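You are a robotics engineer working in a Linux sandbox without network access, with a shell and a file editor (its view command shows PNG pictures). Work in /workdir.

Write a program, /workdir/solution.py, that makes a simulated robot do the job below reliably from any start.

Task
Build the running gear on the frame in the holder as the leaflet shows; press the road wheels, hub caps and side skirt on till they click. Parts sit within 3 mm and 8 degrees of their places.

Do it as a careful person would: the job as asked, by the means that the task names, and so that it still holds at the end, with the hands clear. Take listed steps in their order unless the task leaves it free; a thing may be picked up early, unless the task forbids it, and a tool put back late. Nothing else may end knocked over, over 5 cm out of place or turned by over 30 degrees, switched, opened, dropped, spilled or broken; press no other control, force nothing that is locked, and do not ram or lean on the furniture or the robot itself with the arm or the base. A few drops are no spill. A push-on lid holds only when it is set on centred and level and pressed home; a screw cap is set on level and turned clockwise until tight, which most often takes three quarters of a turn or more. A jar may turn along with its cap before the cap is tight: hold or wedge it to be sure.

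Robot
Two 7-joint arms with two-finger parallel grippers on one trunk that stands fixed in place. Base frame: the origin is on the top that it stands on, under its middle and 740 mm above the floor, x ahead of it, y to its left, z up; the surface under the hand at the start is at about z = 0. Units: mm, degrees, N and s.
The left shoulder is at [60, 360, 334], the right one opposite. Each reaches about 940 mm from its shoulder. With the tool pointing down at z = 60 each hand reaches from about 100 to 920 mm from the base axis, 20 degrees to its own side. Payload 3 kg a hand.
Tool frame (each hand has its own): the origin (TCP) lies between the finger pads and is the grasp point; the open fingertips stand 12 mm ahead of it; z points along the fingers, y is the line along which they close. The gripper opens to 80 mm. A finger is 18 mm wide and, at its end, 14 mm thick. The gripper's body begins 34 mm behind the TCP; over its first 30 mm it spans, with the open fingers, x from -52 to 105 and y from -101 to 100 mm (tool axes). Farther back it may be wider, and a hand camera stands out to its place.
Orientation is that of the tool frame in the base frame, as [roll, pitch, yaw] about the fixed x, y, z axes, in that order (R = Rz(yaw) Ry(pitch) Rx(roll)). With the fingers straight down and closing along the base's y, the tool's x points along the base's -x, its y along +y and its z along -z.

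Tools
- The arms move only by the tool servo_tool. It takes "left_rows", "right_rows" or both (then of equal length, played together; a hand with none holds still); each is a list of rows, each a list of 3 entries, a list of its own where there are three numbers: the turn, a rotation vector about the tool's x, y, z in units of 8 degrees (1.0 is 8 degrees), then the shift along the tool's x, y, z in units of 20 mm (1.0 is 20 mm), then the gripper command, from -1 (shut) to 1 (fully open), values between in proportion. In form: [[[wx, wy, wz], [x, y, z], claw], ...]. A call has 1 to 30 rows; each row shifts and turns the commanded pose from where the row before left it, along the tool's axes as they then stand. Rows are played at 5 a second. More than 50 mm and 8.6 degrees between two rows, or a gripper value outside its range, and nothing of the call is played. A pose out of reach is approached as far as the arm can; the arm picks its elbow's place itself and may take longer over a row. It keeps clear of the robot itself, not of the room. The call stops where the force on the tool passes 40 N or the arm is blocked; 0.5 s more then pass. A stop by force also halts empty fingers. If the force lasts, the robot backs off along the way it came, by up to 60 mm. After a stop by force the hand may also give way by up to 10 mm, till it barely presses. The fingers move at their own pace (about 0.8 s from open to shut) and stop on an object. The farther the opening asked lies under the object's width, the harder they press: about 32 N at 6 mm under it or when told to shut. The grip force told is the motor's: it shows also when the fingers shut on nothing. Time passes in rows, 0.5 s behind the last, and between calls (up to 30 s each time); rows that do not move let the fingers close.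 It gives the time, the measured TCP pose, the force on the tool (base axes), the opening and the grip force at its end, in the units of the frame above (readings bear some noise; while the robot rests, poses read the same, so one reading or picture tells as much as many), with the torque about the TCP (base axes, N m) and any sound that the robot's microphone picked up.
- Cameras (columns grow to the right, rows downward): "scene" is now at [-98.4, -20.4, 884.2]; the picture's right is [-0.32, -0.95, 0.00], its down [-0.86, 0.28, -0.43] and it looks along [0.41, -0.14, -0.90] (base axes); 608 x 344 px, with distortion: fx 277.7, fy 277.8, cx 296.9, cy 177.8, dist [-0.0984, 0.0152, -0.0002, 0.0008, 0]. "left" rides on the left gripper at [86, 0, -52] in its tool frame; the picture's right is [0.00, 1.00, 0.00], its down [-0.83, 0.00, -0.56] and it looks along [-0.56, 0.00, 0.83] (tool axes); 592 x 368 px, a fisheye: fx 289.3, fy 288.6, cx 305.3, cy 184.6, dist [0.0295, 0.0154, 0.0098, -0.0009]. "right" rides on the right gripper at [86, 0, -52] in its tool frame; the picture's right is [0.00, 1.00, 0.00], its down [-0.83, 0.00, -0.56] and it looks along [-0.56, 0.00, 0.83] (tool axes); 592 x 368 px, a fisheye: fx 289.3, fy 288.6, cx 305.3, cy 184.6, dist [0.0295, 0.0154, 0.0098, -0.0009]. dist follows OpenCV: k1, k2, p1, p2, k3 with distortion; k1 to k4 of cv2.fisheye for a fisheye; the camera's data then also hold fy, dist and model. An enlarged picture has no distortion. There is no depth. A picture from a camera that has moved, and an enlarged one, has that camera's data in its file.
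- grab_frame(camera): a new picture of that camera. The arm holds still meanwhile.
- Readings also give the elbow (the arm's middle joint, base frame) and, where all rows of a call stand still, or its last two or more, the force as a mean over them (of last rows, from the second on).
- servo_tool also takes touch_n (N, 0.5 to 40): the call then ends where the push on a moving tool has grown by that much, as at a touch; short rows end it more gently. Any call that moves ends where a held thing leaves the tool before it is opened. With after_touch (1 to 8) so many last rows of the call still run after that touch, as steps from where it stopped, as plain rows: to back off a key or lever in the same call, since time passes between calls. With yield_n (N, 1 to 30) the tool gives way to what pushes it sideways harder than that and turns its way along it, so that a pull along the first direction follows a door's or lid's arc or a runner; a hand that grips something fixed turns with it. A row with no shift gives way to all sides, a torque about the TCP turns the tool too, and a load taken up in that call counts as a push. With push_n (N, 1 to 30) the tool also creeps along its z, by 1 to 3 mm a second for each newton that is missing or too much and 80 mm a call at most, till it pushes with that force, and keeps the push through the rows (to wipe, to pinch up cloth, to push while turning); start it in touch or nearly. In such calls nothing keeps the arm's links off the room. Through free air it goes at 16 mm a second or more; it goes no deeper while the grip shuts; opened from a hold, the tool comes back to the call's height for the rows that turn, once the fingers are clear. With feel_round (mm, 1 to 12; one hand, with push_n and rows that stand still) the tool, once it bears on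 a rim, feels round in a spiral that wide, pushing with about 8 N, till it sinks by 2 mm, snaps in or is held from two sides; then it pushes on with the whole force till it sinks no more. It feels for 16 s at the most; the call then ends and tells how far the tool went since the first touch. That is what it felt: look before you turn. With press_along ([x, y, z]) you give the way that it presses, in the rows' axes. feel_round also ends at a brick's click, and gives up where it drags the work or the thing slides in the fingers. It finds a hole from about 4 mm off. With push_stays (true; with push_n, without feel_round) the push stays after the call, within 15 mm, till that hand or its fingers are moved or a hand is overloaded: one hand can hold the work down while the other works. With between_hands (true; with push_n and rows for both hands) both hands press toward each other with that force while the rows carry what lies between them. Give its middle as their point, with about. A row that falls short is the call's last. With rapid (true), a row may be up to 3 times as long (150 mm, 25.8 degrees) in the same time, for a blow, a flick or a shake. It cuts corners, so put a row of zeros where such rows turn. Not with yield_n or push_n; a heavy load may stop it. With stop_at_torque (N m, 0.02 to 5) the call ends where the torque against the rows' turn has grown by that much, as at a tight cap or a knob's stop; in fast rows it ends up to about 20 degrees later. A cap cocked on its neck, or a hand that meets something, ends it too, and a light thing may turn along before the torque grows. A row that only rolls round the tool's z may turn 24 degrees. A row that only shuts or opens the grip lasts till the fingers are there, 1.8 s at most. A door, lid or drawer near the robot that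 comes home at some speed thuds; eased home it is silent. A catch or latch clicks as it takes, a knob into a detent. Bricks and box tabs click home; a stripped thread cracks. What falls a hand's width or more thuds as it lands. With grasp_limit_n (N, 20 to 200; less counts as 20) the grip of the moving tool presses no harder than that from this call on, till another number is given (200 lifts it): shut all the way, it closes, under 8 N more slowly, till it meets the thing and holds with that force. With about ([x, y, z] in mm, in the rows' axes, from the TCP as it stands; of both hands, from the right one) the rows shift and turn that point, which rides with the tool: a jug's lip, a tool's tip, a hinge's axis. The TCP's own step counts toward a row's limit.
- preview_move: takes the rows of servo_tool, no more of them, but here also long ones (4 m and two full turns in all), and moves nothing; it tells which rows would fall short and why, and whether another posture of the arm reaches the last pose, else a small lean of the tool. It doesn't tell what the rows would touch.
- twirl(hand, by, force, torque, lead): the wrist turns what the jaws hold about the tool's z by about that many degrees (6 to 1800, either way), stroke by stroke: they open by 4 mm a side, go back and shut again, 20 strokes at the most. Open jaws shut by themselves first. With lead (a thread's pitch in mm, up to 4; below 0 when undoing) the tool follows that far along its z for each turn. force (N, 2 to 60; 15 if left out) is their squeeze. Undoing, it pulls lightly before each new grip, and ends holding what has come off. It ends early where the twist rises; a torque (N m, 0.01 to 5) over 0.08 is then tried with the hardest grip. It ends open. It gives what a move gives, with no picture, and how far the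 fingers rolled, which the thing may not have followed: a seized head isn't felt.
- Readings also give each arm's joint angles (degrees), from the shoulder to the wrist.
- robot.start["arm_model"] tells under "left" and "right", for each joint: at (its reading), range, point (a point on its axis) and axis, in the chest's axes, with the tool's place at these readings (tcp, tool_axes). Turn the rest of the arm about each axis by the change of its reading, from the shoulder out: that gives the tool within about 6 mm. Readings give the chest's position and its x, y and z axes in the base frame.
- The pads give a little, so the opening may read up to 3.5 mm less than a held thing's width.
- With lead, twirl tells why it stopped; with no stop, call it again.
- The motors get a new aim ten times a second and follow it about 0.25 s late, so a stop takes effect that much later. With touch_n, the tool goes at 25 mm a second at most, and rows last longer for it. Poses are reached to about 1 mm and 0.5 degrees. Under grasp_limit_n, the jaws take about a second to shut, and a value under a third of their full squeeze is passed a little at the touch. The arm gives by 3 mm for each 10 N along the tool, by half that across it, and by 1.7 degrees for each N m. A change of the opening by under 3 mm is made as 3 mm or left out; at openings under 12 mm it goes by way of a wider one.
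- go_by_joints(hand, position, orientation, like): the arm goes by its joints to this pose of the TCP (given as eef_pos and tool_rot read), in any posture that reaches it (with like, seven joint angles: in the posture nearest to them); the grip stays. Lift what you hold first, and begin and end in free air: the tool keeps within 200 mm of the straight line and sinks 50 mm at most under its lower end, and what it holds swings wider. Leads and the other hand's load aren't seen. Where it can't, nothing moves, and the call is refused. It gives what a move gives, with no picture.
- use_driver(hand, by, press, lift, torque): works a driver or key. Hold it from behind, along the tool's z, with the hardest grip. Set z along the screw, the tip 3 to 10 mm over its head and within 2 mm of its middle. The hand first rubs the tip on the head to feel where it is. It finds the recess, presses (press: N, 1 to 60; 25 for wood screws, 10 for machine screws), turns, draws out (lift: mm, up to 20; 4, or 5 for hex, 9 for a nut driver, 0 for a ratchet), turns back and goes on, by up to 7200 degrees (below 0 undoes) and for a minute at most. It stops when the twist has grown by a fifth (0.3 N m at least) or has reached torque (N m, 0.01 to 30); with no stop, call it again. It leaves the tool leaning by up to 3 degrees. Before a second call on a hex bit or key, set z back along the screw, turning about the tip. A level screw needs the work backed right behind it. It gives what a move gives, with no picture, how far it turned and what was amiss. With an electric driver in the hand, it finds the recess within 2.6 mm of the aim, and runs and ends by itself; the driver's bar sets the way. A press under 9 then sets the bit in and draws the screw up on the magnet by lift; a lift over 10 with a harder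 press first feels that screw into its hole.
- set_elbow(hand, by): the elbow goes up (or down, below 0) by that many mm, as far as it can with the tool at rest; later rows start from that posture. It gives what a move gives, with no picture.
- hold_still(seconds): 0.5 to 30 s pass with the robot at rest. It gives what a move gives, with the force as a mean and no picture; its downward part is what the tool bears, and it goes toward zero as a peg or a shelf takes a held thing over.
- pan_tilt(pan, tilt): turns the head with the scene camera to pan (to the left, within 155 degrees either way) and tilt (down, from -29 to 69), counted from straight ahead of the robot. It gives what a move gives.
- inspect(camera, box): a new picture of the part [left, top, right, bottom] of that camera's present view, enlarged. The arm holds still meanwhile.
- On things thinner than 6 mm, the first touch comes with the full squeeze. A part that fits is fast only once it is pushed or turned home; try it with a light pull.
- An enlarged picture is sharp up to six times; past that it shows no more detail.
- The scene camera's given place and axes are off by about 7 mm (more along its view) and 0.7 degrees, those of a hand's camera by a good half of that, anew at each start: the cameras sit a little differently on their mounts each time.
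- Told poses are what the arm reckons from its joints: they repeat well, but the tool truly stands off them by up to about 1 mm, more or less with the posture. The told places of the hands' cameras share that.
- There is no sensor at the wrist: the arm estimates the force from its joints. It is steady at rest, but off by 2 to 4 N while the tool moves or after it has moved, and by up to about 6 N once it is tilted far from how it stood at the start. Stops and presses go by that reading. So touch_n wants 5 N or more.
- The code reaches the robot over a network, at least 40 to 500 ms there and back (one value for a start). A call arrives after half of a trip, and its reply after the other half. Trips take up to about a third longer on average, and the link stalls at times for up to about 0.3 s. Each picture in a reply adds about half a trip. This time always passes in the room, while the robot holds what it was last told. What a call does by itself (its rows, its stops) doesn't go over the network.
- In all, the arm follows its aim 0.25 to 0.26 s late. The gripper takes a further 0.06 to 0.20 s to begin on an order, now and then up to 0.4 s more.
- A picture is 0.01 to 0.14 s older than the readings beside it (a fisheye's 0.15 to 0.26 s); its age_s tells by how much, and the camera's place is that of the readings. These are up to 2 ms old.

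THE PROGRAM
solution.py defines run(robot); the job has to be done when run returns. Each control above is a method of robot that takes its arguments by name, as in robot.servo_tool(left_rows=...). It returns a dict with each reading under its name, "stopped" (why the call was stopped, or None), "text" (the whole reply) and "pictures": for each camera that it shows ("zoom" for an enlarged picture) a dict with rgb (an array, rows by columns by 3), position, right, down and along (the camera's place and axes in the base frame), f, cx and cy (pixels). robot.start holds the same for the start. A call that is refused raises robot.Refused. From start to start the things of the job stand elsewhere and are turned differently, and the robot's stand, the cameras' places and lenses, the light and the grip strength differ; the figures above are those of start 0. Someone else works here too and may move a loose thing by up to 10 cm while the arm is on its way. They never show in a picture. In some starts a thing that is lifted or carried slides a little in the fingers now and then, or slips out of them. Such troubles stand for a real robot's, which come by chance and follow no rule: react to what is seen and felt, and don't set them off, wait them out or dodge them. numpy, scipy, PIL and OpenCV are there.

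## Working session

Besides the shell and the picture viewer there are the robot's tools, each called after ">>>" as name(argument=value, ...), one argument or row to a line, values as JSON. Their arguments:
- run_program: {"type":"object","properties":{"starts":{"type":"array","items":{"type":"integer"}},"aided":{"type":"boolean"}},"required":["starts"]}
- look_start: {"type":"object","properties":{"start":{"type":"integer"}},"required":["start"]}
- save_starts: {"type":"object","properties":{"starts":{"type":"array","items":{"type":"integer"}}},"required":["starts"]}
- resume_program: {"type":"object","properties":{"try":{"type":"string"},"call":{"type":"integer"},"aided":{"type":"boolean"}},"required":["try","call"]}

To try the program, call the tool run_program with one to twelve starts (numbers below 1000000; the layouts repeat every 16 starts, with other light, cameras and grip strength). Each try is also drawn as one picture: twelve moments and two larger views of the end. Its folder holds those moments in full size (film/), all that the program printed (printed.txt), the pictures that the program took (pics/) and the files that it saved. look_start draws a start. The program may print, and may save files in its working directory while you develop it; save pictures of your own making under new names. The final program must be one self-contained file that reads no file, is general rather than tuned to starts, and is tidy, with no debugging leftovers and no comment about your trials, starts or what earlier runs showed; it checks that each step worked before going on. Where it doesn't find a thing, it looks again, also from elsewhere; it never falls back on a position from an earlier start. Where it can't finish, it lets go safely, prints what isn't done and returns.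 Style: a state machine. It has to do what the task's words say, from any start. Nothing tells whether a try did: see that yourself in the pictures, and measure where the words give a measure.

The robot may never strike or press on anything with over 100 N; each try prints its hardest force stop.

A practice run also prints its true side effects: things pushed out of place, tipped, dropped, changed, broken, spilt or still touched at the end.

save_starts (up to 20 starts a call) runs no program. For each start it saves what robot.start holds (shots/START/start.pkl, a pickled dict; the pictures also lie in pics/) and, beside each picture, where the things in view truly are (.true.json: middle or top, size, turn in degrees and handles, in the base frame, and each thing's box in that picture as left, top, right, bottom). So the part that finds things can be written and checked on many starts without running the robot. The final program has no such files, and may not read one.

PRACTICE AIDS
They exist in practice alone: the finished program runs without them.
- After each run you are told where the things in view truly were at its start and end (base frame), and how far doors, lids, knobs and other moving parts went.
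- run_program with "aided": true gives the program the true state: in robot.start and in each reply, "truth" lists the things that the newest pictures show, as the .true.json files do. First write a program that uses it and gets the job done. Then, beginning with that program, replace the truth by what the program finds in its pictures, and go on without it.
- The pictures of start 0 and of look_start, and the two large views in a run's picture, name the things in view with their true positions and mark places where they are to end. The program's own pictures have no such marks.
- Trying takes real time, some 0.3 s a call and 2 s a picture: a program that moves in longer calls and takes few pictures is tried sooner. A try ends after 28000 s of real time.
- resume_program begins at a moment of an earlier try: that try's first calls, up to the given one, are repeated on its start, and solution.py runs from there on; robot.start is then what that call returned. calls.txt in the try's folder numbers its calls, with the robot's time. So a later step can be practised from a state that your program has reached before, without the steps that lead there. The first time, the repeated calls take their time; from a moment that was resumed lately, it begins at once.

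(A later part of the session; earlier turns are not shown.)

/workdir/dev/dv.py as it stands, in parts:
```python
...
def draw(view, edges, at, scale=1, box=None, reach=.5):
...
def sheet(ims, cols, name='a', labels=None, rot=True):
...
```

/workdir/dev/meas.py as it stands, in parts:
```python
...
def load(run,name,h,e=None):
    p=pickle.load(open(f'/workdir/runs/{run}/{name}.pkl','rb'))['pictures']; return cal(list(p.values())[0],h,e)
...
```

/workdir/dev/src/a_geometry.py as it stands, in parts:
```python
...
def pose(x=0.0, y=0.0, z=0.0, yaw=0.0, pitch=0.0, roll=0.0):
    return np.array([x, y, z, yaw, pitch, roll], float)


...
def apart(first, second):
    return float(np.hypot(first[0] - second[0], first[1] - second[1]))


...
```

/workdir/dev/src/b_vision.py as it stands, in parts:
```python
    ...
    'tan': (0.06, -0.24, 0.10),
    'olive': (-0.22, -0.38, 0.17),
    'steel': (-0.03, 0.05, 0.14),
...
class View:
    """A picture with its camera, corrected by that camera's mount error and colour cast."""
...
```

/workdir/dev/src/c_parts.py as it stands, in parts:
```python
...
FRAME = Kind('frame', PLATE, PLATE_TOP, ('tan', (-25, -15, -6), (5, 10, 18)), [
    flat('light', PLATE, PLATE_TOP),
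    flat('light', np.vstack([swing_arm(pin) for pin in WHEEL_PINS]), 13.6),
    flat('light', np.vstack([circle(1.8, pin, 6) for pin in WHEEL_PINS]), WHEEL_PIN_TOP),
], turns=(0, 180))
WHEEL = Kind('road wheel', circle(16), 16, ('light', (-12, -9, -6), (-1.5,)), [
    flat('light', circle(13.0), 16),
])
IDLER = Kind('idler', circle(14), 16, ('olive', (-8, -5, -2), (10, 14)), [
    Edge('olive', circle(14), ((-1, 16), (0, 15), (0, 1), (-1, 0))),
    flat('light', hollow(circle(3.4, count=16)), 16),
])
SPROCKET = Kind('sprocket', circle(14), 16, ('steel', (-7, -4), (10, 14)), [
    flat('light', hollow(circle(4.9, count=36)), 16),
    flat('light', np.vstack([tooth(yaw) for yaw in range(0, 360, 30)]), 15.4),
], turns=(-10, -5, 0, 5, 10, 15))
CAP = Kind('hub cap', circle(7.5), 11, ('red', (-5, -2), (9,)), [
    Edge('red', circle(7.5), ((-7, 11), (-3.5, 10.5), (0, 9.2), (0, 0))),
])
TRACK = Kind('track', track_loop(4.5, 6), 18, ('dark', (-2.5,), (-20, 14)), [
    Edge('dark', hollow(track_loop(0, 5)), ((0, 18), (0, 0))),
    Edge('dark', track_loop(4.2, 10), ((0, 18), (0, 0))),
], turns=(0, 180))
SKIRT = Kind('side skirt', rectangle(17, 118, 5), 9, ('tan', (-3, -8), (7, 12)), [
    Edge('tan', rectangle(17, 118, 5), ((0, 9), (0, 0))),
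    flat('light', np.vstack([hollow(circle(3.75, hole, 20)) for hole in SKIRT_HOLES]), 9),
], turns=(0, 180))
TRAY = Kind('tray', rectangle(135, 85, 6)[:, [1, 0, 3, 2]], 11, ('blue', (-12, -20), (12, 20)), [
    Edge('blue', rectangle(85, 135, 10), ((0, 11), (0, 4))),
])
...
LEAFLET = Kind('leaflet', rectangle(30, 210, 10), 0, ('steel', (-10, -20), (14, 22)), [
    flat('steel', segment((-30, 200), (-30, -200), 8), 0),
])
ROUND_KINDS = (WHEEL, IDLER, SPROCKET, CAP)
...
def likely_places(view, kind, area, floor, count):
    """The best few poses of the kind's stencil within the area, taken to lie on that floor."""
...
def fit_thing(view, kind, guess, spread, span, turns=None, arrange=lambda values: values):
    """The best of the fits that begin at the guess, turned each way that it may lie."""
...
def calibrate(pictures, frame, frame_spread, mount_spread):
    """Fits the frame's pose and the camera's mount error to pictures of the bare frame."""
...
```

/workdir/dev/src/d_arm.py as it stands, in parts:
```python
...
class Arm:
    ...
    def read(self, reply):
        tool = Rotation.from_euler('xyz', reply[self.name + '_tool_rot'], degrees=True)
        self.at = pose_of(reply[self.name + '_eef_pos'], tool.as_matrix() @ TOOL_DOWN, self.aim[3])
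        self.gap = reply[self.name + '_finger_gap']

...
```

>>> run_program(
  starts=[34,35,36,38,39,40,42,45,46],
  aided=true,
)

```text
start 34: the program ran to its end; ended at 55 s after 39 calls; force stops 0; side effects: none; picture: runs/012_start34/film.png
truly, at the start (base frame, mm): smooth idler middle [398.0, 272.0, 14.0], turned -112.0 degrees; toothed sprocket middle [515.0, -436.0, 14.0], turned -87.0 degrees; moulded track middle [132.0, -104.0, 9.0], turned -97.0 degrees; big road wheel middle [259.0, 250.0, 14.0], turned -112.0 degrees; big road wheel middle [334.0, 220.0, 14.0], turned -112.0 degrees; big road wheel middle [408.0, 191.0, 14.0], turned -112.0 degrees; big road wheel middle [391.0, -370.0, 14.0], turned -87.0 degrees; big road wheel middle [471.0, -366.0, 14.0], turned -87.0 degrees; big road wheel middle [551.0, -362.0, 14.0], turned -87.0 degrees; hub cap middle [323.0, 302.0, 11.0], turned -112.0 degrees; hub cap middle [435.0, -440.0, 11.0], turned -87.0 degrees; side skirt middle [465.0, -63.0, 6.0], turned -82.0 degrees; leaflet middle [648.0, -59.0, 133.0], turned -92.0 degrees; blue kitting tray middle [347.0, 254.0, 7.0], turned -112.0 degrees; track side frame middle [380.0, -60.0, 25.0], turned -90.0 degrees
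truly, at the end (base frame, mm): smooth idler middle [398.0, 272.0, 14.0], turned -112.0 degrees; toothed sprocket middle [515.0, -436.0, 14.0], turned -87.0 degrees; moulded track middle [132.0, -104.0, 9.0], turned -97.0 degrees; big road wheel middle [259.0, 250.0, 14.0], turned -112.0 degrees; big road wheel middle [334.0, 220.0, 14.0], turned -112.0 degrees; big road wheel middle [408.0, 191.0, 14.0], turned -112.0 degrees; big road wheel middle [391.0, -370.0, 14.0], turned -87.0 degrees; big road wheel middle [471.0, -366.0, 14.0], turned -87.0 degrees; big road wheel middle [551.0, -362.0, 14.0], turned -87.0 degrees; hub cap middle [323.0, 302.0, 11.0], turned -112.0 degrees; hub cap middle [435.0, -440.0, 11.0], turned -87.0 degrees; side skirt middle [465.0, -63.0, 6.0], turned -82.0 degrees; track side frame middle [380.0, -60.0, 25.0], turned -90.0 degrees; leaflet middle [648.0, -59.0, 133.0], turned -92.0 degrees; blue kitting tray middle [347.0, 254.0, 7.0], turned -112.0 degrees; blue kitting tray middle [473.0, -402.0, 7.0], turned -87.0 degrees
left [ 3.8006e+02 -6.0210e+01 -1.0000e-02 -0.0000e+00  0.0000e+00  0.0000e+00] [ 2.74  2.42  1.75  0.12  0.02 -0.22] [-0.06 -0.  ] 0.94
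right [ 3.7907e+02 -6.0810e+01 -1.0000e-02  6.0000e-02  0.0000e+00  0.0000e+00] [-3.44  0.96  0.13 -0.09 -0.02 -0.37] [ 0.01 -0.03] 0.92

start 35: the program ran to its end; ended at 75 s after 45 calls; force stops 0; side effects: none; picture: runs/012_start35/film.png
truly, at the start (base frame, mm): smooth idler middle [466.0, 369.0, 14.0], turned -82.0 degrees; toothed sprocket middle [420.0, -396.0, 14.0], turned -86.0 degrees; moulded track middle [130.0, -7.0, 9.0], turned -81.0 degrees; big road wheel middle [357.0, 282.0, 14.0], turned -82.0 degrees; big road wheel middle [436.0, 293.0, 14.0], turned -82.0 degrees; big road wheel middle [515.0, 303.0, 14.0], turned -82.0 degrees; big road wheel middle [296.0, -332.0, 14.0], turned -86.0 degrees; big road wheel middle [375.0, -327.0, 14.0], turned -86.0 degrees; big road wheel middle [455.0, -322.0, 14.0], turned -86.0 degrees; hub cap middle [387.0, 359.0, 11.0], turned -82.0 degrees; hub cap middle [340.0, -401.0, 11.0], turned -86.0 degrees; side skirt middle [284.0, 13.0, 6.0], turned -84.0 degrees; leaflet middle [644.0, -17.0, 133.0], turned -89.0 degrees; blue kitting tray middle [431.0, 328.0, 7.0], turned -82.0 degrees; track side frame middle [380.0, -10.0, 25.0], turned -90.0 degrees
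truly, at the end (base frame, mm): smooth idler middle [466.0, 369.0, 14.0], turned -82.0 degrees; toothed sprocket middle [420.0, -396.0, 14.0], turned -86.0 degrees; moulded track middle [130.0, -7.0, 9.0], turned -81.0 degrees; big road wheel middle [357.0, 282.0, 14.0], turned -82.0 degrees; big road wheel middle [436.0, 293.0, 14.0], turned -82.0 degrees; big road wheel middle [515.0, 303.0, 14.0], turned -82.0 degrees; big road wheel middle [296.0, -332.0, 14.0], turned -86.0 degrees; big road wheel middle [375.0, -327.0, 14.0], turned -86.0 degrees; big road wheel middle [455.0, -322.0, 14.0], turned -86.0 degrees; hub cap middle [387.0, 359.0, 11.0], turned -82.0 degrees; hub cap middle [340.0, -401.0, 11.0], turned -86.0 degrees; side skirt middle [284.0, 13.0, 6.0], turned -84.0 degrees; track side frame middle [380.0, -10.0, 25.0], turned -90.0 degrees; leaflet middle [644.0, -17.0, 133.0], turned -89.0 degrees; blue kitting tray middle [431.0, 328.0, 7.0], turned -82.0 degrees; blue kitting tray middle [378.0, -363.0, 7.0], turned -86.0 degrees
left [ 3.8038e+02 -1.0100e+01 -2.0000e-02  5.0000e-02  0.0000e+00  0.0000e+00] [-3.72  1.65 -2.98  0.43  0.08 -0.43] [ 0.08 -0.07] 0.93
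right [ 3.7878e+02 -9.8800e+00 -2.0000e-02  1.2000e-01  0.0000e+00  0.0000e+00] [-1.23 -0.82 -7.25 -0.19 -0.15 -0.1 ] [-0.   -0.01] 0.93

start 36: the program ran to its end; ended at 52 s after 36 calls; force stops 0; side effects: none; picture: runs/012_start36/film.png
truly, at the start (base frame, mm): smooth idler middle [317.0, 344.0, 14.0], turned -70.0 degrees; toothed sprocket middle [482.0, -399.0, 14.0], turned -96.0 degrees; moulded track middle [199.0, -12.0, 10.0], turned 113.0 degrees; big road wheel middle [230.0, 235.0, 14.0], turned -70.0 degrees; big road wheel middle [305.0, 263.0, 14.0], turned -70.0 degrees; big road wheel middle [380.0, 291.0, 14.0], turned -70.0 degrees; big road wheel middle [370.0, -316.0, 14.0], turned -96.0 degrees; big road wheel middle [450.0, -324.0, 14.0], turned -96.0 degrees; big road wheel middle [529.0, -332.0, 14.0], turned -96.0 degrees; hub cap middle [403.0, -391.0, 11.0], turned -96.0 degrees; side skirt middle [497.0, 62.0, 6.0], turned -95.0 degrees; leaflet middle [648.0, -10.0, 133.0], turned -90.0 degrees; blue kitting tray middle [292.0, 297.0, 7.0], turned -70.0 degrees; track side frame middle [380.0, -10.0, 25.0], turned -90.0 degrees
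truly, at the end (base frame, mm): smooth idler middle [317.0, 344.0, 14.0], turned -70.0 degrees; toothed sprocket middle [482.0, -399.0, 14.0], turned -96.0 degrees; moulded track middle [199.0, -12.0, 10.0], turned 113.0 degrees; big road wheel middle [230.0, 235.0, 14.0], turned -70.0 degrees; big road wheel middle [305.0, 263.0, 14.0], turned -70.0 degrees; big road wheel middle [380.0, 291.0, 14.0], turned -70.0 degrees; big road wheel middle [370.0, -316.0, 14.0], turned -96.0 degrees; big road wheel middle [450.0, -324.0, 14.0], turned -96.0 degrees; big road wheel middle [529.0, -332.0, 14.0], turned -96.0 degrees; hub cap middle [242.0, 316.0, 11.0], turned -70.0 degrees; hub cap middle [403.0, -391.0, 11.0], turned -96.0 degrees; side skirt middle [497.0, 62.0, 6.0], turned -95.0 degrees; track side frame middle [380.0, -10.0, 25.0], turned -90.0 degrees; leaflet middle [648.0, -10.0, 133.0], turned -90.0 degrees; blue kitting tray middle [292.0, 297.0, 7.0], turned -70.0 degrees
left [ 3.8025e+02 -1.0100e+01  1.0000e-02  7.0000e-02  0.0000e+00  0.0000e+00] [ 1.3   1.67  7.9  -0.06 -0.33 -0.04] [-0.02 -0.  ] 0.93
right [ 3.790e+02 -1.016e+01  1.000e-02  0.000e+00  0.000e+00  0.000e+00] [ 4.09 -2.66 -1.77  0.48  0.1  -0.47] [-0.03  0.01] 0.94

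start 38: the program ran to its end; ended at 71 s after 42 calls; force stops 0; side effects: none; picture: runs/012_start38/film.png
truly, at the start (base frame, mm): smooth idler middle [454.0, 385.0, 14.0], turned -74.0 degrees; toothed sprocket middle [372.0, -367.0, 14.0], turned -91.0 degrees; moulded track middle [202.0, 4.0, 10.0], turned 90.0 degrees; big road wheel middle [358.0, 283.0, 14.0], turned -74.0 degrees; big road wheel middle [435.0, 305.0, 14.0], turned -74.0 degrees; big road wheel middle [512.0, 326.0, 14.0], turned -74.0 degrees; big road wheel middle [253.0, -293.0, 14.0], turned -91.0 degrees; big road wheel middle [333.0, -294.0, 14.0], turned -91.0 degrees; big road wheel middle [413.0, -296.0, 14.0], turned -91.0 degrees; hub cap middle [377.0, 363.0, 11.0], turned -74.0 degrees; hub cap middle [292.0, -366.0, 11.0], turned -91.0 degrees; side skirt middle [510.0, -26.0, 6.0], turned -92.0 degrees; leaflet middle [648.0, -10.0, 133.0], turned -90.0 degrees; blue kitting tray middle [426.0, 339.0, 7.0], turned -74.0 degrees; track side frame middle [380.0, -10.0, 25.0], turned -90.0 degrees
truly, at the end (base frame, mm): smooth idler middle [392.0, 315.0, 14.0], turned -75.0 degrees; toothed sprocket middle [372.0, -367.0, 14.0], turned -91.0 degrees; moulded track middle [202.0, 4.0, 10.0], turned 90.0 degrees; big road wheel middle [358.0, 283.0, 14.0], turned -74.0 degrees; big road wheel middle [435.0, 305.0, 14.0], turned -74.0 degrees; big road wheel middle [512.0, 326.0, 14.0], turned -74.0 degrees; big road wheel middle [253.0, -293.0, 14.0], turned -91.0 degrees; big road wheel middle [333.0, -294.0, 14.0], turned -91.0 degrees; big road wheel middle [413.0, -296.0, 14.0], turned -91.0 degrees; hub cap middle [377.0, 363.0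, 11.0], turned -74.0 degrees; hub cap middle [292.0, -366.0, 11.0], turned -91.0 degrees; side skirt middle [510.0, -26.0, 6.0], turned -92.0 degrees; track side frame middle [380.0, -10.0, 25.0], turned -90.0 degrees; leaflet middle [648.0, -10.0, 133.0], turned -90.0 degrees; blue kitting tray middle [332.0, -330.0, 7.0], turned -91.0 degrees; blue kitting tray middle [426.0, 339.0, 7.0], turned -74.0 degrees
left [ 3.7993e+02 -1.0100e+01  3.0000e-02 -2.0000e-02  0.0000e+00  0.0000e+00] [ 0.87 -2.88  3.03  0.21  0.14  0.34] [ 0.03 -0.1 ] 0.93
right [ 3.799e+02 -9.160e+00  1.000e-02 -3.000e-02  0.000e+00  0.000e+00] [-1.37 -0.69  0.59  0.24  0.16  0.16] [ 0.03 -0.06] 0.94

start 39: the program ran to its end; ended at 63 s after 39 calls; force stops 0; side effects: none; picture: runs/012_start39/film.png
truly, at the start (base frame, mm): smooth idler middle [537.0, 396.0, 14.0], turned -99.0 degrees; toothed sprocket middle [336.0, -332.0, 14.0], turned -98.0 degrees; moulded track middle [238.0, -9.0, 11.0], turned 104.0 degrees; big road wheel middle [408.0, 344.0, 14.0], turned -99.0 degrees; big road wheel middle [487.0, 331.0, 14.0], turned -99.0 degrees; big road wheel middle [566.0, 319.0, 14.0], turned -99.0 degrees; big road wheel middle [226.0, -245.0, 14.0], turned -98.0 degrees; big road wheel middle [305.0, -255.0, 14.0], turned -98.0 degrees; big road wheel middle [385.0, -266.0, 14.0], turned -98.0 degrees; hub cap middle [458.0, 409.0, 11.0], turned -99.0 degrees; hub cap middle [256.0, -321.0, 11.0], turned -98.0 degrees; side skirt middle [484.0, 39.0, 6.0], turned -83.0 degrees; leaflet middle [639.0, -16.0, 133.0], turned -90.0 degrees; track side frame middle [380.0, 40.0, 25.0], turned -90.0 degrees; blue kitting tray middle [492.0, 367.0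, 7.0], turned -99.0 degrees
truly, at the end (base frame, mm): smooth idler middle [537.0, 396.0, 14.0], turned -99.0 degrees; toothed sprocket middle [336.0, -332.0, 14.0], turned -98.0 degrees; moulded track middle [238.0, -9.0, 11.0], turned 104.0 degrees; big road wheel middle [408.0, 344.0, 14.0], turned -99.0 degrees; big road wheel middle [487.0, 331.0, 14.0], turned -99.0 degrees; big road wheel middle [566.0, 319.0, 14.0], turned -99.0 degrees; big road wheel middle [226.0, -245.0, 14.0], turned -98.0 degrees; big road wheel middle [305.0, -255.0, 14.0], turned -98.0 degrees; big road wheel middle [385.0, -266.0, 14.0], turned -98.0 degrees; hub cap middle [458.0, 409.0, 11.0], turned -99.0 degrees; hub cap middle [256.0, -321.0, 11.0], turned -98.0 degrees; side skirt middle [484.0, 39.0, 6.0], turned -83.0 degrees; track side frame middle [380.0, 40.0, 25.0], turned -90.0 degrees; leaflet middle [639.0, -16.0, 133.0], turned -90.0 degrees; blue kitting tray middle [492.0, 367.0, 7.0], turned -99.0 degrees; blue kitting tray middle [301.0, -291.0, 7.0], turned -98.0 degrees
left [ 3.7948e+02  3.9550e+01  2.0000e-02 -4.0000e-02  0.0000e+00  0.0000e+00] [ 1.06  1.55  8.79 -0.   -0.24 -0.58] [-0.   -0.02] 0.94
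right [ 3.808e+02  4.060e+01  2.000e-02 -1.000e-02  0.000e+00  0.000e+00] [ 1.62 -3.14 -0.3   0.03 -0.03  0.22] [-0.01 -0.  ] 0.92

start 40: the program ran to its end; ended at 54 s after 36 calls; force stops 0; side effects: none; picture: runs/012_start40/film.png
truly, at the start (base frame, mm): smooth idler middle [339.0, 373.0, 14.0], turned -83.0 degrees; toothed sprocket middle [324.0, -377.0, 14.0], turned -101.0 degrees; moulded track middle [233.0, 3.0, 11.0], turned -92.0 degrees; big road wheel middle [229.0, 287.0, 14.0], turned -83.0 degrees; big road wheel middle [309.0, 297.0, 14.0], turned -83.0 degrees; big road wheel middle [388.0, 307.0, 14.0], turned -83.0 degrees; big road wheel middle [221.0, -283.0, 14.0], turned -101.0 degrees; big road wheel middle [299.0, -298.0, 14.0], turned -101.0 degrees; big road wheel middle [378.0, -314.0, 14.0], turned -101.0 degrees; hub cap middle [260.0, 364.0, 11.0], turned -83.0 degrees; side skirt middle [478.0, 73.0, 6.0], turned -94.0 degrees; leaflet middle [642.0, -15.0, 133.0], turned -92.0 degrees; track side frame middle [380.0, -10.0, 25.0], turned -90.0 degrees; blue kitting tray middle [304.0, 333.0, 7.0], turned -83.0 degrees; red tape gun middle [158.0, 704.0, 29.0], turned 10.0 degrees
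truly, at the end (base frame, mm): smooth idler middle [339.0, 373.0, 14.0], turned -83.0 degrees; toothed sprocket middle [324.0, -377.0, 14.0], turned -101.0 degrees; moulded track middle [233.0, 3.0, 11.0], turned -92.0 degrees; big road wheel middle [229.0, 287.0, 14.0], turned -83.0 degrees; big road wheel middle [309.0, 297.0, 14.0], turned -83.0 degrees; big road wheel middle [388.0, 307.0, 14.0], turned -83.0 degrees; big road wheel middle [221.0, -283.0, 14.0], turned -101.0 degrees; big road wheel middle [299.0, -298.0, 14.0], turned -101.0 degrees; big road wheel middle [378.0, -314.0, 14.0], turned -101.0 degrees; hub cap middle [260.0, 364.0, 11.0], turned -83.0 degrees; hub cap middle [246.0, -361.0, 11.0], turned -101.0 degrees; side skirt middle [478.0, 73.0, 6.0], turned -94.0 degrees; track side frame middle [380.0, -10.0, 25.0], turned -90.0 degrees; leaflet middle [642.0, -15.0, 133.0], turned -92.0 degrees; blue kitting tray middle [304.0, 333.0, 7.0], turned -83.0 degrees
left [ 3.7896e+02 -9.5600e+00 -3.0000e-02 -1.0000e-01  0.0000e+00  0.0000e+00] [-0.25  0.4  -7.86 -0.21 -0.08 -0.  ] [ 0.07 -0.11] 0.94
right [ 3.8051e+02 -1.0200e+01 -1.0000e-02  4.0000e-02  0.0000e+00  0.0000e+00] [ 3.39  2.19  0.55 -0.   -0.26  0.24] [ 0.06 -0.09] 0.94

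start 42: the program ran to its end; ended at 52 s after 36 calls; force stops 0; side effects: none; picture: runs/012_start42/film.png
truly, at the start (base frame, mm): smooth idler middle [437.0, 356.0, 14.0], turned -100.0 degrees; toothed sprocket middle [315.0, -369.0, 14.0], turned -93.0 degrees; moulded track middle [120.0, 72.0, 9.0], turned 85.0 degrees; big road wheel middle [306.0, 307.0, 14.0], turned -100.0 degrees; big road wheel middle [385.0, 292.0, 14.0], turned -100.0 degrees; big road wheel middle [463.0, 277.0, 14.0], turned -100.0 degrees; big road wheel middle [199.0, -290.0, 14.0], turned -93.0 degrees; big road wheel middle [279.0, -295.0, 14.0], turned -93.0 degrees; big road wheel middle [359.0, -300.0, 14.0], turned -93.0 degrees; hub cap middle [359.0, 370.0, 11.0], turned -100.0 degrees; side skirt middle [427.0, -96.0, 6.0], turned 104.0 degrees; leaflet middle [597.0, -30.0, 133.0], turned -92.0 degrees; blue kitting tray middle [391.0, 327.0, 7.0], turned -100.0 degrees; track side frame middle [330.0, -10.0, 25.0], turned -90.0 degrees
truly, at the end (base frame, mm): smooth idler middle [437.0, 356.0, 14.0], turned -100.0 degrees; toothed sprocket middle [315.0, -369.0, 14.0], turned -93.0 degrees; moulded track middle [120.0, 72.0, 9.0], turned 85.0 degrees; big road wheel middle [306.0, 307.0, 14.0], turned -100.0 degrees; big road wheel middle [385.0, 292.0, 14.0], turned -100.0 degrees; big road wheel middle [463.0, 277.0, 14.0], turned -100.0 degrees; big road wheel middle [199.0, -290.0, 14.0], turned -93.0 degrees; big road wheel middle [279.0, -295.0, 14.0], turned -93.0 degrees; big road wheel middle [359.0, -300.0, 14.0], turned -93.0 degrees; hub cap middle [359.0, 370.0, 11.0], turned -100.0 degrees; hub cap middle [235.0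, -364.0, 11.0], turned -93.0 degrees; side skirt middle [427.0, -96.0, 6.0], turned 104.0 degrees; track side frame middle [330.0, -10.0, 25.0], turned -90.0 degrees; leaflet middle [597.0, -30.0, 133.0], turned -92.0 degrees; blue kitting tray middle [277.0, -331.0, 7.0], turned -93.0 degrees; blue kitting tray middle [391.0, 327.0, 7.0], turned -100.0 degrees
left [ 3.3006e+02 -9.6500e+00  0.0000e+00  8.0000e-02  0.0000e+00  0.0000e+00] [ 0.91 -1.66 -0.8   0.34 -0.21  0.05] [ 0.02 -0.05] 0.92
right [ 3.3098e+02 -1.0970e+01  3.0000e-02 -8.0000e-02  0.0000e+00  0.0000e+00] [ 1.22 -0.91  8.19  0.35 -0.29 -0.01] [-0.03 -0.03] 0.95

start 45: the program ran to its end; ended at 57 s after 39 calls; force stops 0; side effects: none; picture: runs/012_start45/film.png
truly, at the start (base frame, mm): smooth idler middle [538.0, 411.0, 14.0], turned -97.0 degrees; toothed sprocket middle [335.0, -321.0, 14.0], turned -91.0 degrees; moulded track middle [202.0, -10.0, 10.0], turned 112.0 degrees; big road wheel middle [411.0, 353.0, 14.0], turned -97.0 degrees; big road wheel middle [490.0, 344.0, 14.0], turned -97.0 degrees; big road wheel middle [570.0, 335.0, 14.0], turned -97.0 degrees; big road wheel middle [216.0, -247.0, 14.0], turned -91.0 degrees; big road wheel middle [296.0, -248.0, 14.0], turned -91.0 degrees; big road wheel middle [376.0, -249.0, 14.0], turned -91.0 degrees; hub cap middle [459.0, 420.0, 11.0], turned -97.0 degrees; hub cap middle [255.0, -319.0, 11.0], turned -91.0 degrees; side skirt middle [487.0, 88.0, 6.0], turned 96.0 degrees; blue kitting tray middle [494.0, 380.0, 7.0], turned -97.0 degrees; leaflet middle [648.0, 40.0, 133.0], turned -90.0 degrees; track side frame middle [380.0, 40.0, 25.0], turned -90.0 degrees; red tape gun middle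 [158.0, 754.0, 29.0], turned 10.0 degrees
truly, at the end (base frame, mm): smooth idler middle [538.0, 411.0, 14.0], turned -97.0 degrees; toothed sprocket middle [335.0, -321.0, 14.0], turned -91.0 degrees; moulded track middle [202.0, -10.0, 10.0], turned 112.0 degrees; big road wheel middle [411.0, 353.0, 14.0], turned -97.0 degrees; big road wheel middle [490.0, 344.0, 14.0], turned -97.0 degrees; big road wheel middle [570.0, 335.0, 14.0], turned -97.0 degrees; big road wheel middle [216.0, -247.0, 14.0], turned -91.0 degrees; big road wheel middle [296.0, -248.0, 14.0], turned -91.0 degrees; big road wheel middle [376.0, -249.0, 14.0], turned -91.0 degrees; hub cap middle [459.0, 420.0, 11.0], turned -97.0 degrees; hub cap middle [255.0, -319.0, 11.0], turned -91.0 degrees; side skirt middle [487.0, 88.0, 6.0], turned 96.0 degrees; track side frame middle [380.0, 40.0, 25.0], turned -90.0 degrees; leaflet middle [648.0, 40.0, 133.0], turned -90.0 degrees; blue kitting tray middle [494.0, 380.0, 7.0], turned -97.0 degrees; blue kitting tray middle [296.0, -284.0, 7.0], turned -91.0 degrees
left [ 3.8033e+02  4.1080e+01 -3.0000e-02  2.2000e-01  0.0000e+00  0.0000e+00] [-4.2   3.24 -2.92  0.76 -0.19  0.18] [ 0.05 -0.04] 0.94
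right [ 3.807e+02  3.937e+01  3.000e-02 -1.000e-01  0.000e+00  0.000e+00] [ 2.61 -1.36  7.3  -0.07 -0.05 -0.09] [ 0.02 -0.02] 0.94

start 46: the program ran to its end; ended at 50 s after 36 calls; force stops 0; side effects: none; picture: runs/012_start46/film.png
truly, at the start (base frame, mm): smooth idler middle [372.0, 355.0, 14.0], turned -97.0 degrees; toothed sprocket middle [325.0, -342.0, 14.0], turned -83.0 degrees; moulded track middle [202.0, 44.0, 10.0], turned -63.0 degrees; big road wheel middle [245.0, 298.0, 14.0], turned -97.0 degrees; big road wheel middle [324.0, 288.0, 14.0], turned -97.0 degrees; big road wheel middle [404.0, 279.0, 14.0], turned -97.0 degrees; big road wheel middle [198.0, -285.0, 14.0], turned -83.0 degrees; big road wheel middle [277.0, -275.0, 14.0], turned -83.0 degrees; big road wheel middle [356.0, -266.0, 14.0], turned -83.0 degrees; hub cap middle [293.0, 365.0, 11.0], turned -97.0 degrees; side skirt middle [481.0, 11.0, 6.0], turned -98.0 degrees; leaflet middle [647.0, 53.0, 133.0], turned -91.0 degrees; track side frame middle [380.0, -10.0, 25.0], turned -90.0 degrees; blue kitting tray middle [328.0, 324.0, 7.0], turned -97.0 degrees
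truly, at the end (base frame, mm): smooth idler middle [372.0, 355.0, 14.0], turned -97.0 degrees; toothed sprocket middle [325.0, -342.0, 14.0], turned -83.0 degrees; moulded track middle [202.0, 44.0, 10.0], turned -63.0 degrees; big road wheel middle [245.0, 298.0, 14.0], turned -97.0 degrees; big road wheel middle [324.0, 288.0, 14.0], turned -97.0 degrees; big road wheel middle [404.0, 279.0, 14.0], turned -97.0 degrees; big road wheel middle [198.0, -285.0, 14.0], turned -83.0 degrees; big road wheel middle [277.0, -275.0, 14.0], turned -83.0 degrees; big road wheel middle [356.0, -266.0, 14.0], turned -83.0 degrees; hub cap middle [293.0, 365.0, 11.0], turned -97.0 degrees; hub cap middle [246.0, -352.0, 11.0], turned -83.0 degrees; side skirt middle [481.0, 11.0, 6.0], turned -98.0 degrees; track side frame middle [380.0, -10.0, 25.0], turned -90.0 degrees; leaflet middle [647.0, 53.0, 133.0], turned -91.0 degrees; blue kitting tray middle [328.0, 324.0, 7.0], turned -97.0 degrees; blue kitting tray middle [281.0, -311.0, 7.0], turned -83.0 degrees
left [ 3.7962e+02 -1.0280e+01  4.0000e-02  1.0000e-02  0.0000e+00  0.0000e+00] [ 5.94 -4.15  4.96 -0.07  0.29 -0.49] [-0.01 -0.05] 0.94
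right [ 3.8066e+02 -9.3300e+00  3.0000e-02  6.0000e-02  0.0000e+00  0.0000e+00] [-1.14 -3.08  2.41 -0.05  0.21  0.09] [ 0.   -0.04] 0.94
```

```bash
cd /workdir/dev; sed -i "s/'olive': (-0.22, -0.38, 0.17)/'olive': (-0.19, -0.29, 0.14)/" src/b_vision.py
cat > t5.py <<'E'
exec(open('dv.py').read())
DS={int(p.split('start')[1].split('/')[0]):pickle.load(open(p,'rb')) for p in sorted(glob.glob('/workdir/runs/01[12]_*/d.pkl'))}
KEY={'big road wheel':WHEEL,'smooth idler':IDLER,'toothed sprocket':SPROCKET,'hub cap':CAP,'moulded track':TRACK,'side skirt':SKIRT,'blue kitting tray':TRAY,'leaflet':LEAFLET,'track side frame':FRAME}
def truth(D):
    T=list(D['T'])
    for t in D['T0']:
        if t['name'] in('leaflet','track side frame') and not any(u['name']==t['name'] for u in T): T.append(t)
    return [(KEY[t['name']],t) for t in T if t['name'] in KEY]
E
cat > t6.py <<'E'
exec(open('t5.py').read())
ims=[]
for s,D in DS.items():
    v=View(D['scene']); t0=time.time()
    seeds=likely_places(v,FRAME,(100,700,-500,500),0,3)
    fr=[t for k,t in truth(D) if k is FRAME][0]['centre']
    print(s,fr,[np.round(x[[0,1,3]]).tolist() for x in seeds],round(time.time()-t0,1),[z['rgb'].shape for z in D['zoom']],[round(z['f']) for z in D['zoom']])
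D=DS[34];E=DS[40]
sheet([z['rgb'] for z in D['zoom']+E['zoom']],2,rot=False)
E
python3 t6.py
```

```text
32 [380.0, -110.0, 25.0] [[373.0, -107.0, 0.0], [373.0, -167.0, 0.0], [373.0, -47.0, 0.0]] 0.4 [(346, 608, 3), (346, 608, 3)] [660, 642]
34 [380.0, -60.0, 25.0] [[364.0, -53.0, 0.0], [364.0, -113.0, 0.0], [364.0, 7.0, 0.0]] 0.4 [(346, 608, 3), (346, 608, 3)] [649, 640]
35 [380.0, -10.0, 25.0] [[391.0, -11.0, 0.0], [391.0, -71.0, 0.0], [394.0, 49.0, 0.0]] 0.4 [(346, 608, 3), (346, 608, 3)] [648, 648]
36 [380.0, -10.0, 25.0] [[382.0, 1.0, 0.0], [382.0, -59.0, 0.0], [382.0, 61.0, 0.0]] 0.4 [(346, 608, 3), (346, 608, 3)] [651, 651]
38 [380.0, -10.0, 25.0] [[379.0, -8.0, 0.0], [379.0, -68.0, 0.0], [379.0, 52.0, 0.0]] 0.3 [(346, 608, 3), (346, 608, 3)] [650, 650]
39 [380.0, 40.0, 25.0] [[382.0, 40.0, 0.0], [178.0, 196.0, 0.0], [694.0, 253.0, -84.0]] 0.3 [(346, 608, 3), (346, 608, 3)] [645, 653]
40 [380.0, -10.0, 25.0] [[376.0, -8.0, 0.0], [376.0, -68.0, 0.0], [376.0, 52.0, 0.0]] 0.3 [(346, 608, 3), (346, 608, 3)] [649, 648]
42 [330.0, -10.0, 25.0] [[334.0, 1.0, 0.0], [334.0, -59.0, 0.0], [334.0, 61.0, 0.0]] 0.3 [(346, 608, 3), (346, 608, 3)] [649, 649]
45 [380.0, 40.0, 25.0] [[385.0, 52.0, 0.0], [385.0, -8.0, 0.0], [385.0, 112.0, 0.0]] 0.3 [(346, 608, 3), (346, 608, 3)] [642, 656]
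46 [380.0, -10.0, 25.0] [[382.0, -2.0, 0.0], [382.0, -62.0, 0.0], [382.0, 58.0, 0.0]] 0.3 [(346, 608, 3), (346, 608, 3)] [650, 650]
```

View /workdir/pics/a.png

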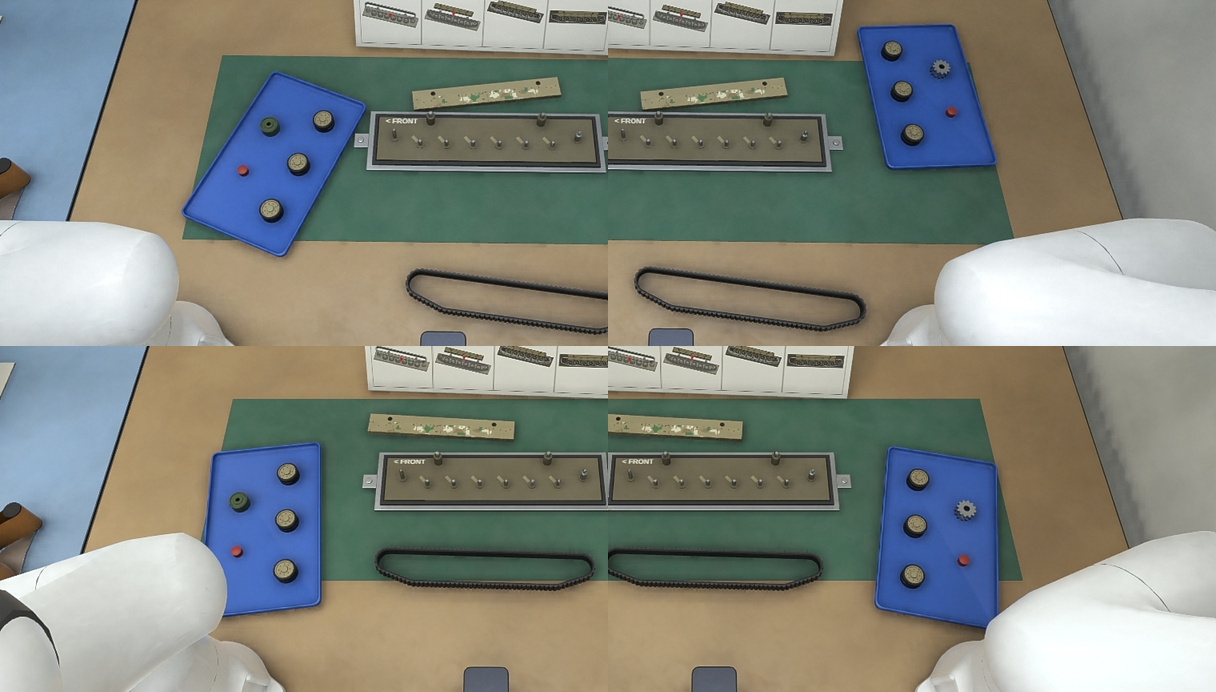

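```bash
cd /workdir/dev; cat > t7.py <<'E'
exec(open('t5.py').read())
import collections
stat=collections.defaultdict(lambda:[[],[],[]])
SC={}
for s,D in DS.items():
    frame=(D['cal']['left'][0]+D['cal']['right'][0])/2
    _,mount,cast,sup=calibrate(D['zoom'],frame,np.zeros(6),(5,5,8,.7,.7,.7))
    SC[s]=(frame,mount,cast)
    print(s,np.round(mount,1),np.round(cast,2),round(sup,2))
    TT=truth(D)
    for z,side in zip(D['zoom'],(1,-1)):
        v=View(z,mount,cast)
        area=(60,700,frame[1]-650,frame[1]+620)
        for kind in (*ROUND_KINDS,TRACK,SKIRT,TRAY,LEAFLET):
            fl={TRACK:1,SKIRT:2,TRAY:2,LEAFLET:0}.get(kind,6)
            for place in likely_places(v,kind,area,fl,8 if kind is WHEEL else 3):
                at,sup,inv=fit_thing(v,kind,place,(20,20,1.5,6,0,0),5)
                c=[np.array(t['centre'])-([ -30+96.5,0,0] if kind is LEAFLET else 0) for k,t in TT if k is kind]
                d=min([apart(at,x) for x in c]+[999])
                if inv>.5:
                    if d<8: stat[kind.name][0].append(sup); stat[kind.name][2].append(d)
                    elif d>25: stat[kind.name][1].append(sup)
pickle.dump(SC,open('sc.pkl','wb'))
for k,(a,b,d) in stat.items(): print(k,len(a),np.round(np.sort(a)[:6],2),np.round(np.median(a),2) if a else 0,'false',np.round(np.sort(b)[::-1][:6],2),'err',np.round(np.percentile(d,[50,100]),1) if d else 0)
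E
time python3 t7.py
```

```text
32 [ 2.1 -1.2 19.6  0.6 -0.1 -0.3] [ 0.02 -0.03] 0.96
34 [ 2.  -0.3  0.4  0.6 -0.3 -0.8] [-0.02 -0.03] 0.97
35 [-1.   3.4  2.2  0.6  0.1  0.4] [ 0.02 -0.02] 0.96
36 [ 1.7  2.9  6.1  0.1 -0.5 -0.1] [ 0. -0.] 0.96
38 [-0.7  0.6 -6.  -0.   0.  -0.2] [ 0.08 -0.11] 0.95
39 [-0.6  1.9  0.1 -0.5 -0.  -0.1] [-0.04  0.01] 0.95
40 [ 0.1  0.8 -8.5 -0.  -0.1 -0.3] [ 0.   -0.07] 0.96
42 [ 1.5  2.9 -2.4  0.  -0.5  0. ] [-0.   -0.03] 0.96
45 [ 2.   1.4 -4.4  0.  -0.6  0. ] [ 0.02 -0.02] 0.94
46 [ 1.8  1.5 -8.6  0.7 -0.4 -0. ] [ 0.05 -0.09] 0.95
road wheel 60 [0.89 0.96 0.96 0.98 0.98 0.99] 1.0 false [0.67 0.63 0.62 0.62 0.61 0.6 ] err [0.9 2. ]
idler 10 [0.31 0.32 0.35 0.38 0.38 0.43] 0.41 false [0.31 0.27 0.26 0.25 0.25 0.25] err [1.  1.9]
sprocket 10 [0.91 0.95 0.97 0.99 0.99 0.99] 0.99 false [0.5  0.5  0.5  0.48 0.47 0.47] err [0.8 1.9]
hub cap 15 [0.93 0.95 0.96 0.97 0.98 0.98] 1.0 false [1.   1.   1.   0.97 0.96 0.19] err [0.7 2. ]
track 17 [0.55 0.67 0.68 0.68 0.72 0.76] 0.83 false [0.79 0.76 0.76 0.67 0.66 0.66] err [0.7 7.1]
side skirt 20 [0.82 0.83 0.93 0.95 0.95 0.95] 0.97 false [0.71 0.66 0.65 0.64 0.63 0.63] err [0.5 1.5]
tray 6 [0.68 0.75 0.76 0.78 0.88 0.96] 0.77 false [0.98 0.98 0.97 0.97 0.95 0.92] err [2.1 5.7]
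leaflet 4 [1. 1. 1. 1.] 1.0 false [1. 1. 1. 1. 1. 1.] err [6.3 7.8]
real	0m46.487s
user	0m45.326s
sys	0m1.447s
```

```bash
cd /workdir/dev; cat > t8.py <<'E'
exec(open('t5.py').read())
K={'wheel':WHEEL,'idler':IDLER,'sprocket':SPROCKET,'cap':CAP,'track':TRACK,'skirt':SKIRT}
ims=[];lab=[]
for s,D in DS.items():
    for arm,key,n,pic,T in D['look']:
        kind=K[key]
        if not kind.is_round: continue
        fr,mount,cast,_=D['cal'][arm]; v=View(pic,mount,cast)
        tcp=np.array(pic['position'][:2])+np.array([0,-86 if arm=='left' else 86])
        c=min([t['centre'] for t in T if t['name']==n],key=lambda c:apart(c,tcp))
        at,sup,inv=fit_thing(v,kind,pose(c[0]+2,c[1]-2,6),(20,20,1.5,6,0,0),5)
        print(s,arm,key,np.round(at[:2]-c[:2],1),round(at[2],1),round(sup,2),round(inv,2))
        if s in(32,34,35,39,42,46): ims.append(draw(v,kind.edges,at,3,240)); lab.append(f'{s} {key} {sup:.2f}')
sheet(ims,6,labels=lab)
E
python3 t8.py
```

```text
32 left idler [ 0.  -1.7] 3.3 0.33 1.0
32 left wheel [0.7 0.8] 6.0 1.0 1.0
32 right sprocket [-0.6 -1.7] 7.2 1.0 1.0
32 right wheel [-0.5 -1.6] 6.6 1.0 1.0
34 left idler [-0.4 -0.4] 4.4 0.42 1.0
34 left wheel [-0.2  0.7] 5.9 1.0 1.0
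34 right wheel [-0.8 -2.5] 7.1 1.0 1.0
34 right cap [-1.3 -0.4] 4.4 0.75 1.0
35 left idler [ 0.4 -0.9] 3.5 0.32 1.0
35 left wheel [-0.1  0.6] 6.5 1.0 1.0
35 left cap [ 0.  -1.3] 4.3 0.93 1.0
35 right sprocket [-1.5 -1.3] 7.1 1.0 1.0
35 right wheel [-0.9 -0.6] 6.5 1.0 1.0
35 right cap [-1.  -0.1] 5.3 0.74 1.0
36 left wheel [0.3 0.1] 6.1 1.0 1.0
36 right wheel [-1.  -0.3] 6.0 1.0 1.0
36 right cap [-1.4 -0.1] 5.0 0.86 1.0
38 left idler [-1.5 -1.3] 4.3 0.29 1.0
38 left wheel [0.4 0.1] 5.9 1.0 1.0
38 left cap [ 0.1 -0.4] 5.2 0.89 1.0
38 right sprocket [-0.3 -0.4] 6.8 1.0 1.0
38 right wheel [-0.5 -0.4] 6.1 1.0 1.0
39 left wheel [-0.8 -0.7] 5.8 1.0 1.0
39 left cap [-0.5 -1.3] 5.1 0.91 1.0
39 right sprocket [ 0.2 -0.6] 6.5 1.0 1.0
39 right wheel [0.5 0.4] 5.4 1.0 1.0
40 left idler [-0.2 -0.7] 3.6 0.42 1.0
40 left wheel [-0.2  0.2] 6.8 1.0 1.0
40 right wheel [ 0.3 -0.8] 6.3 1.0 1.0
42 left wheel [-0.2  0.8] 6.5 1.0 1.0
42 left cap [-0.7 -0.1] 4.9 0.92 1.0
42 right wheel [ 0.8 -1.3] 6.2 1.0 1.0
45 left wheel [-0.9  1.8] 6.0 1.0 1.0
45 left cap [-0.8  0.8] 5.1 0.9 1.0
45 right sprocket [ 0.8 -1.1] 6.7 1.0 1.0
45 right wheel [ 1.1 -1.5] 5.8 1.0 1.0
46 left idler [-0.5 -1.6] 3.4 0.43 1.0
46 left wheel [-0.3  0.5] 6.2 1.0 1.0
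46 right wheel [0.9 0.6] 6.0 1.0 1.0
```

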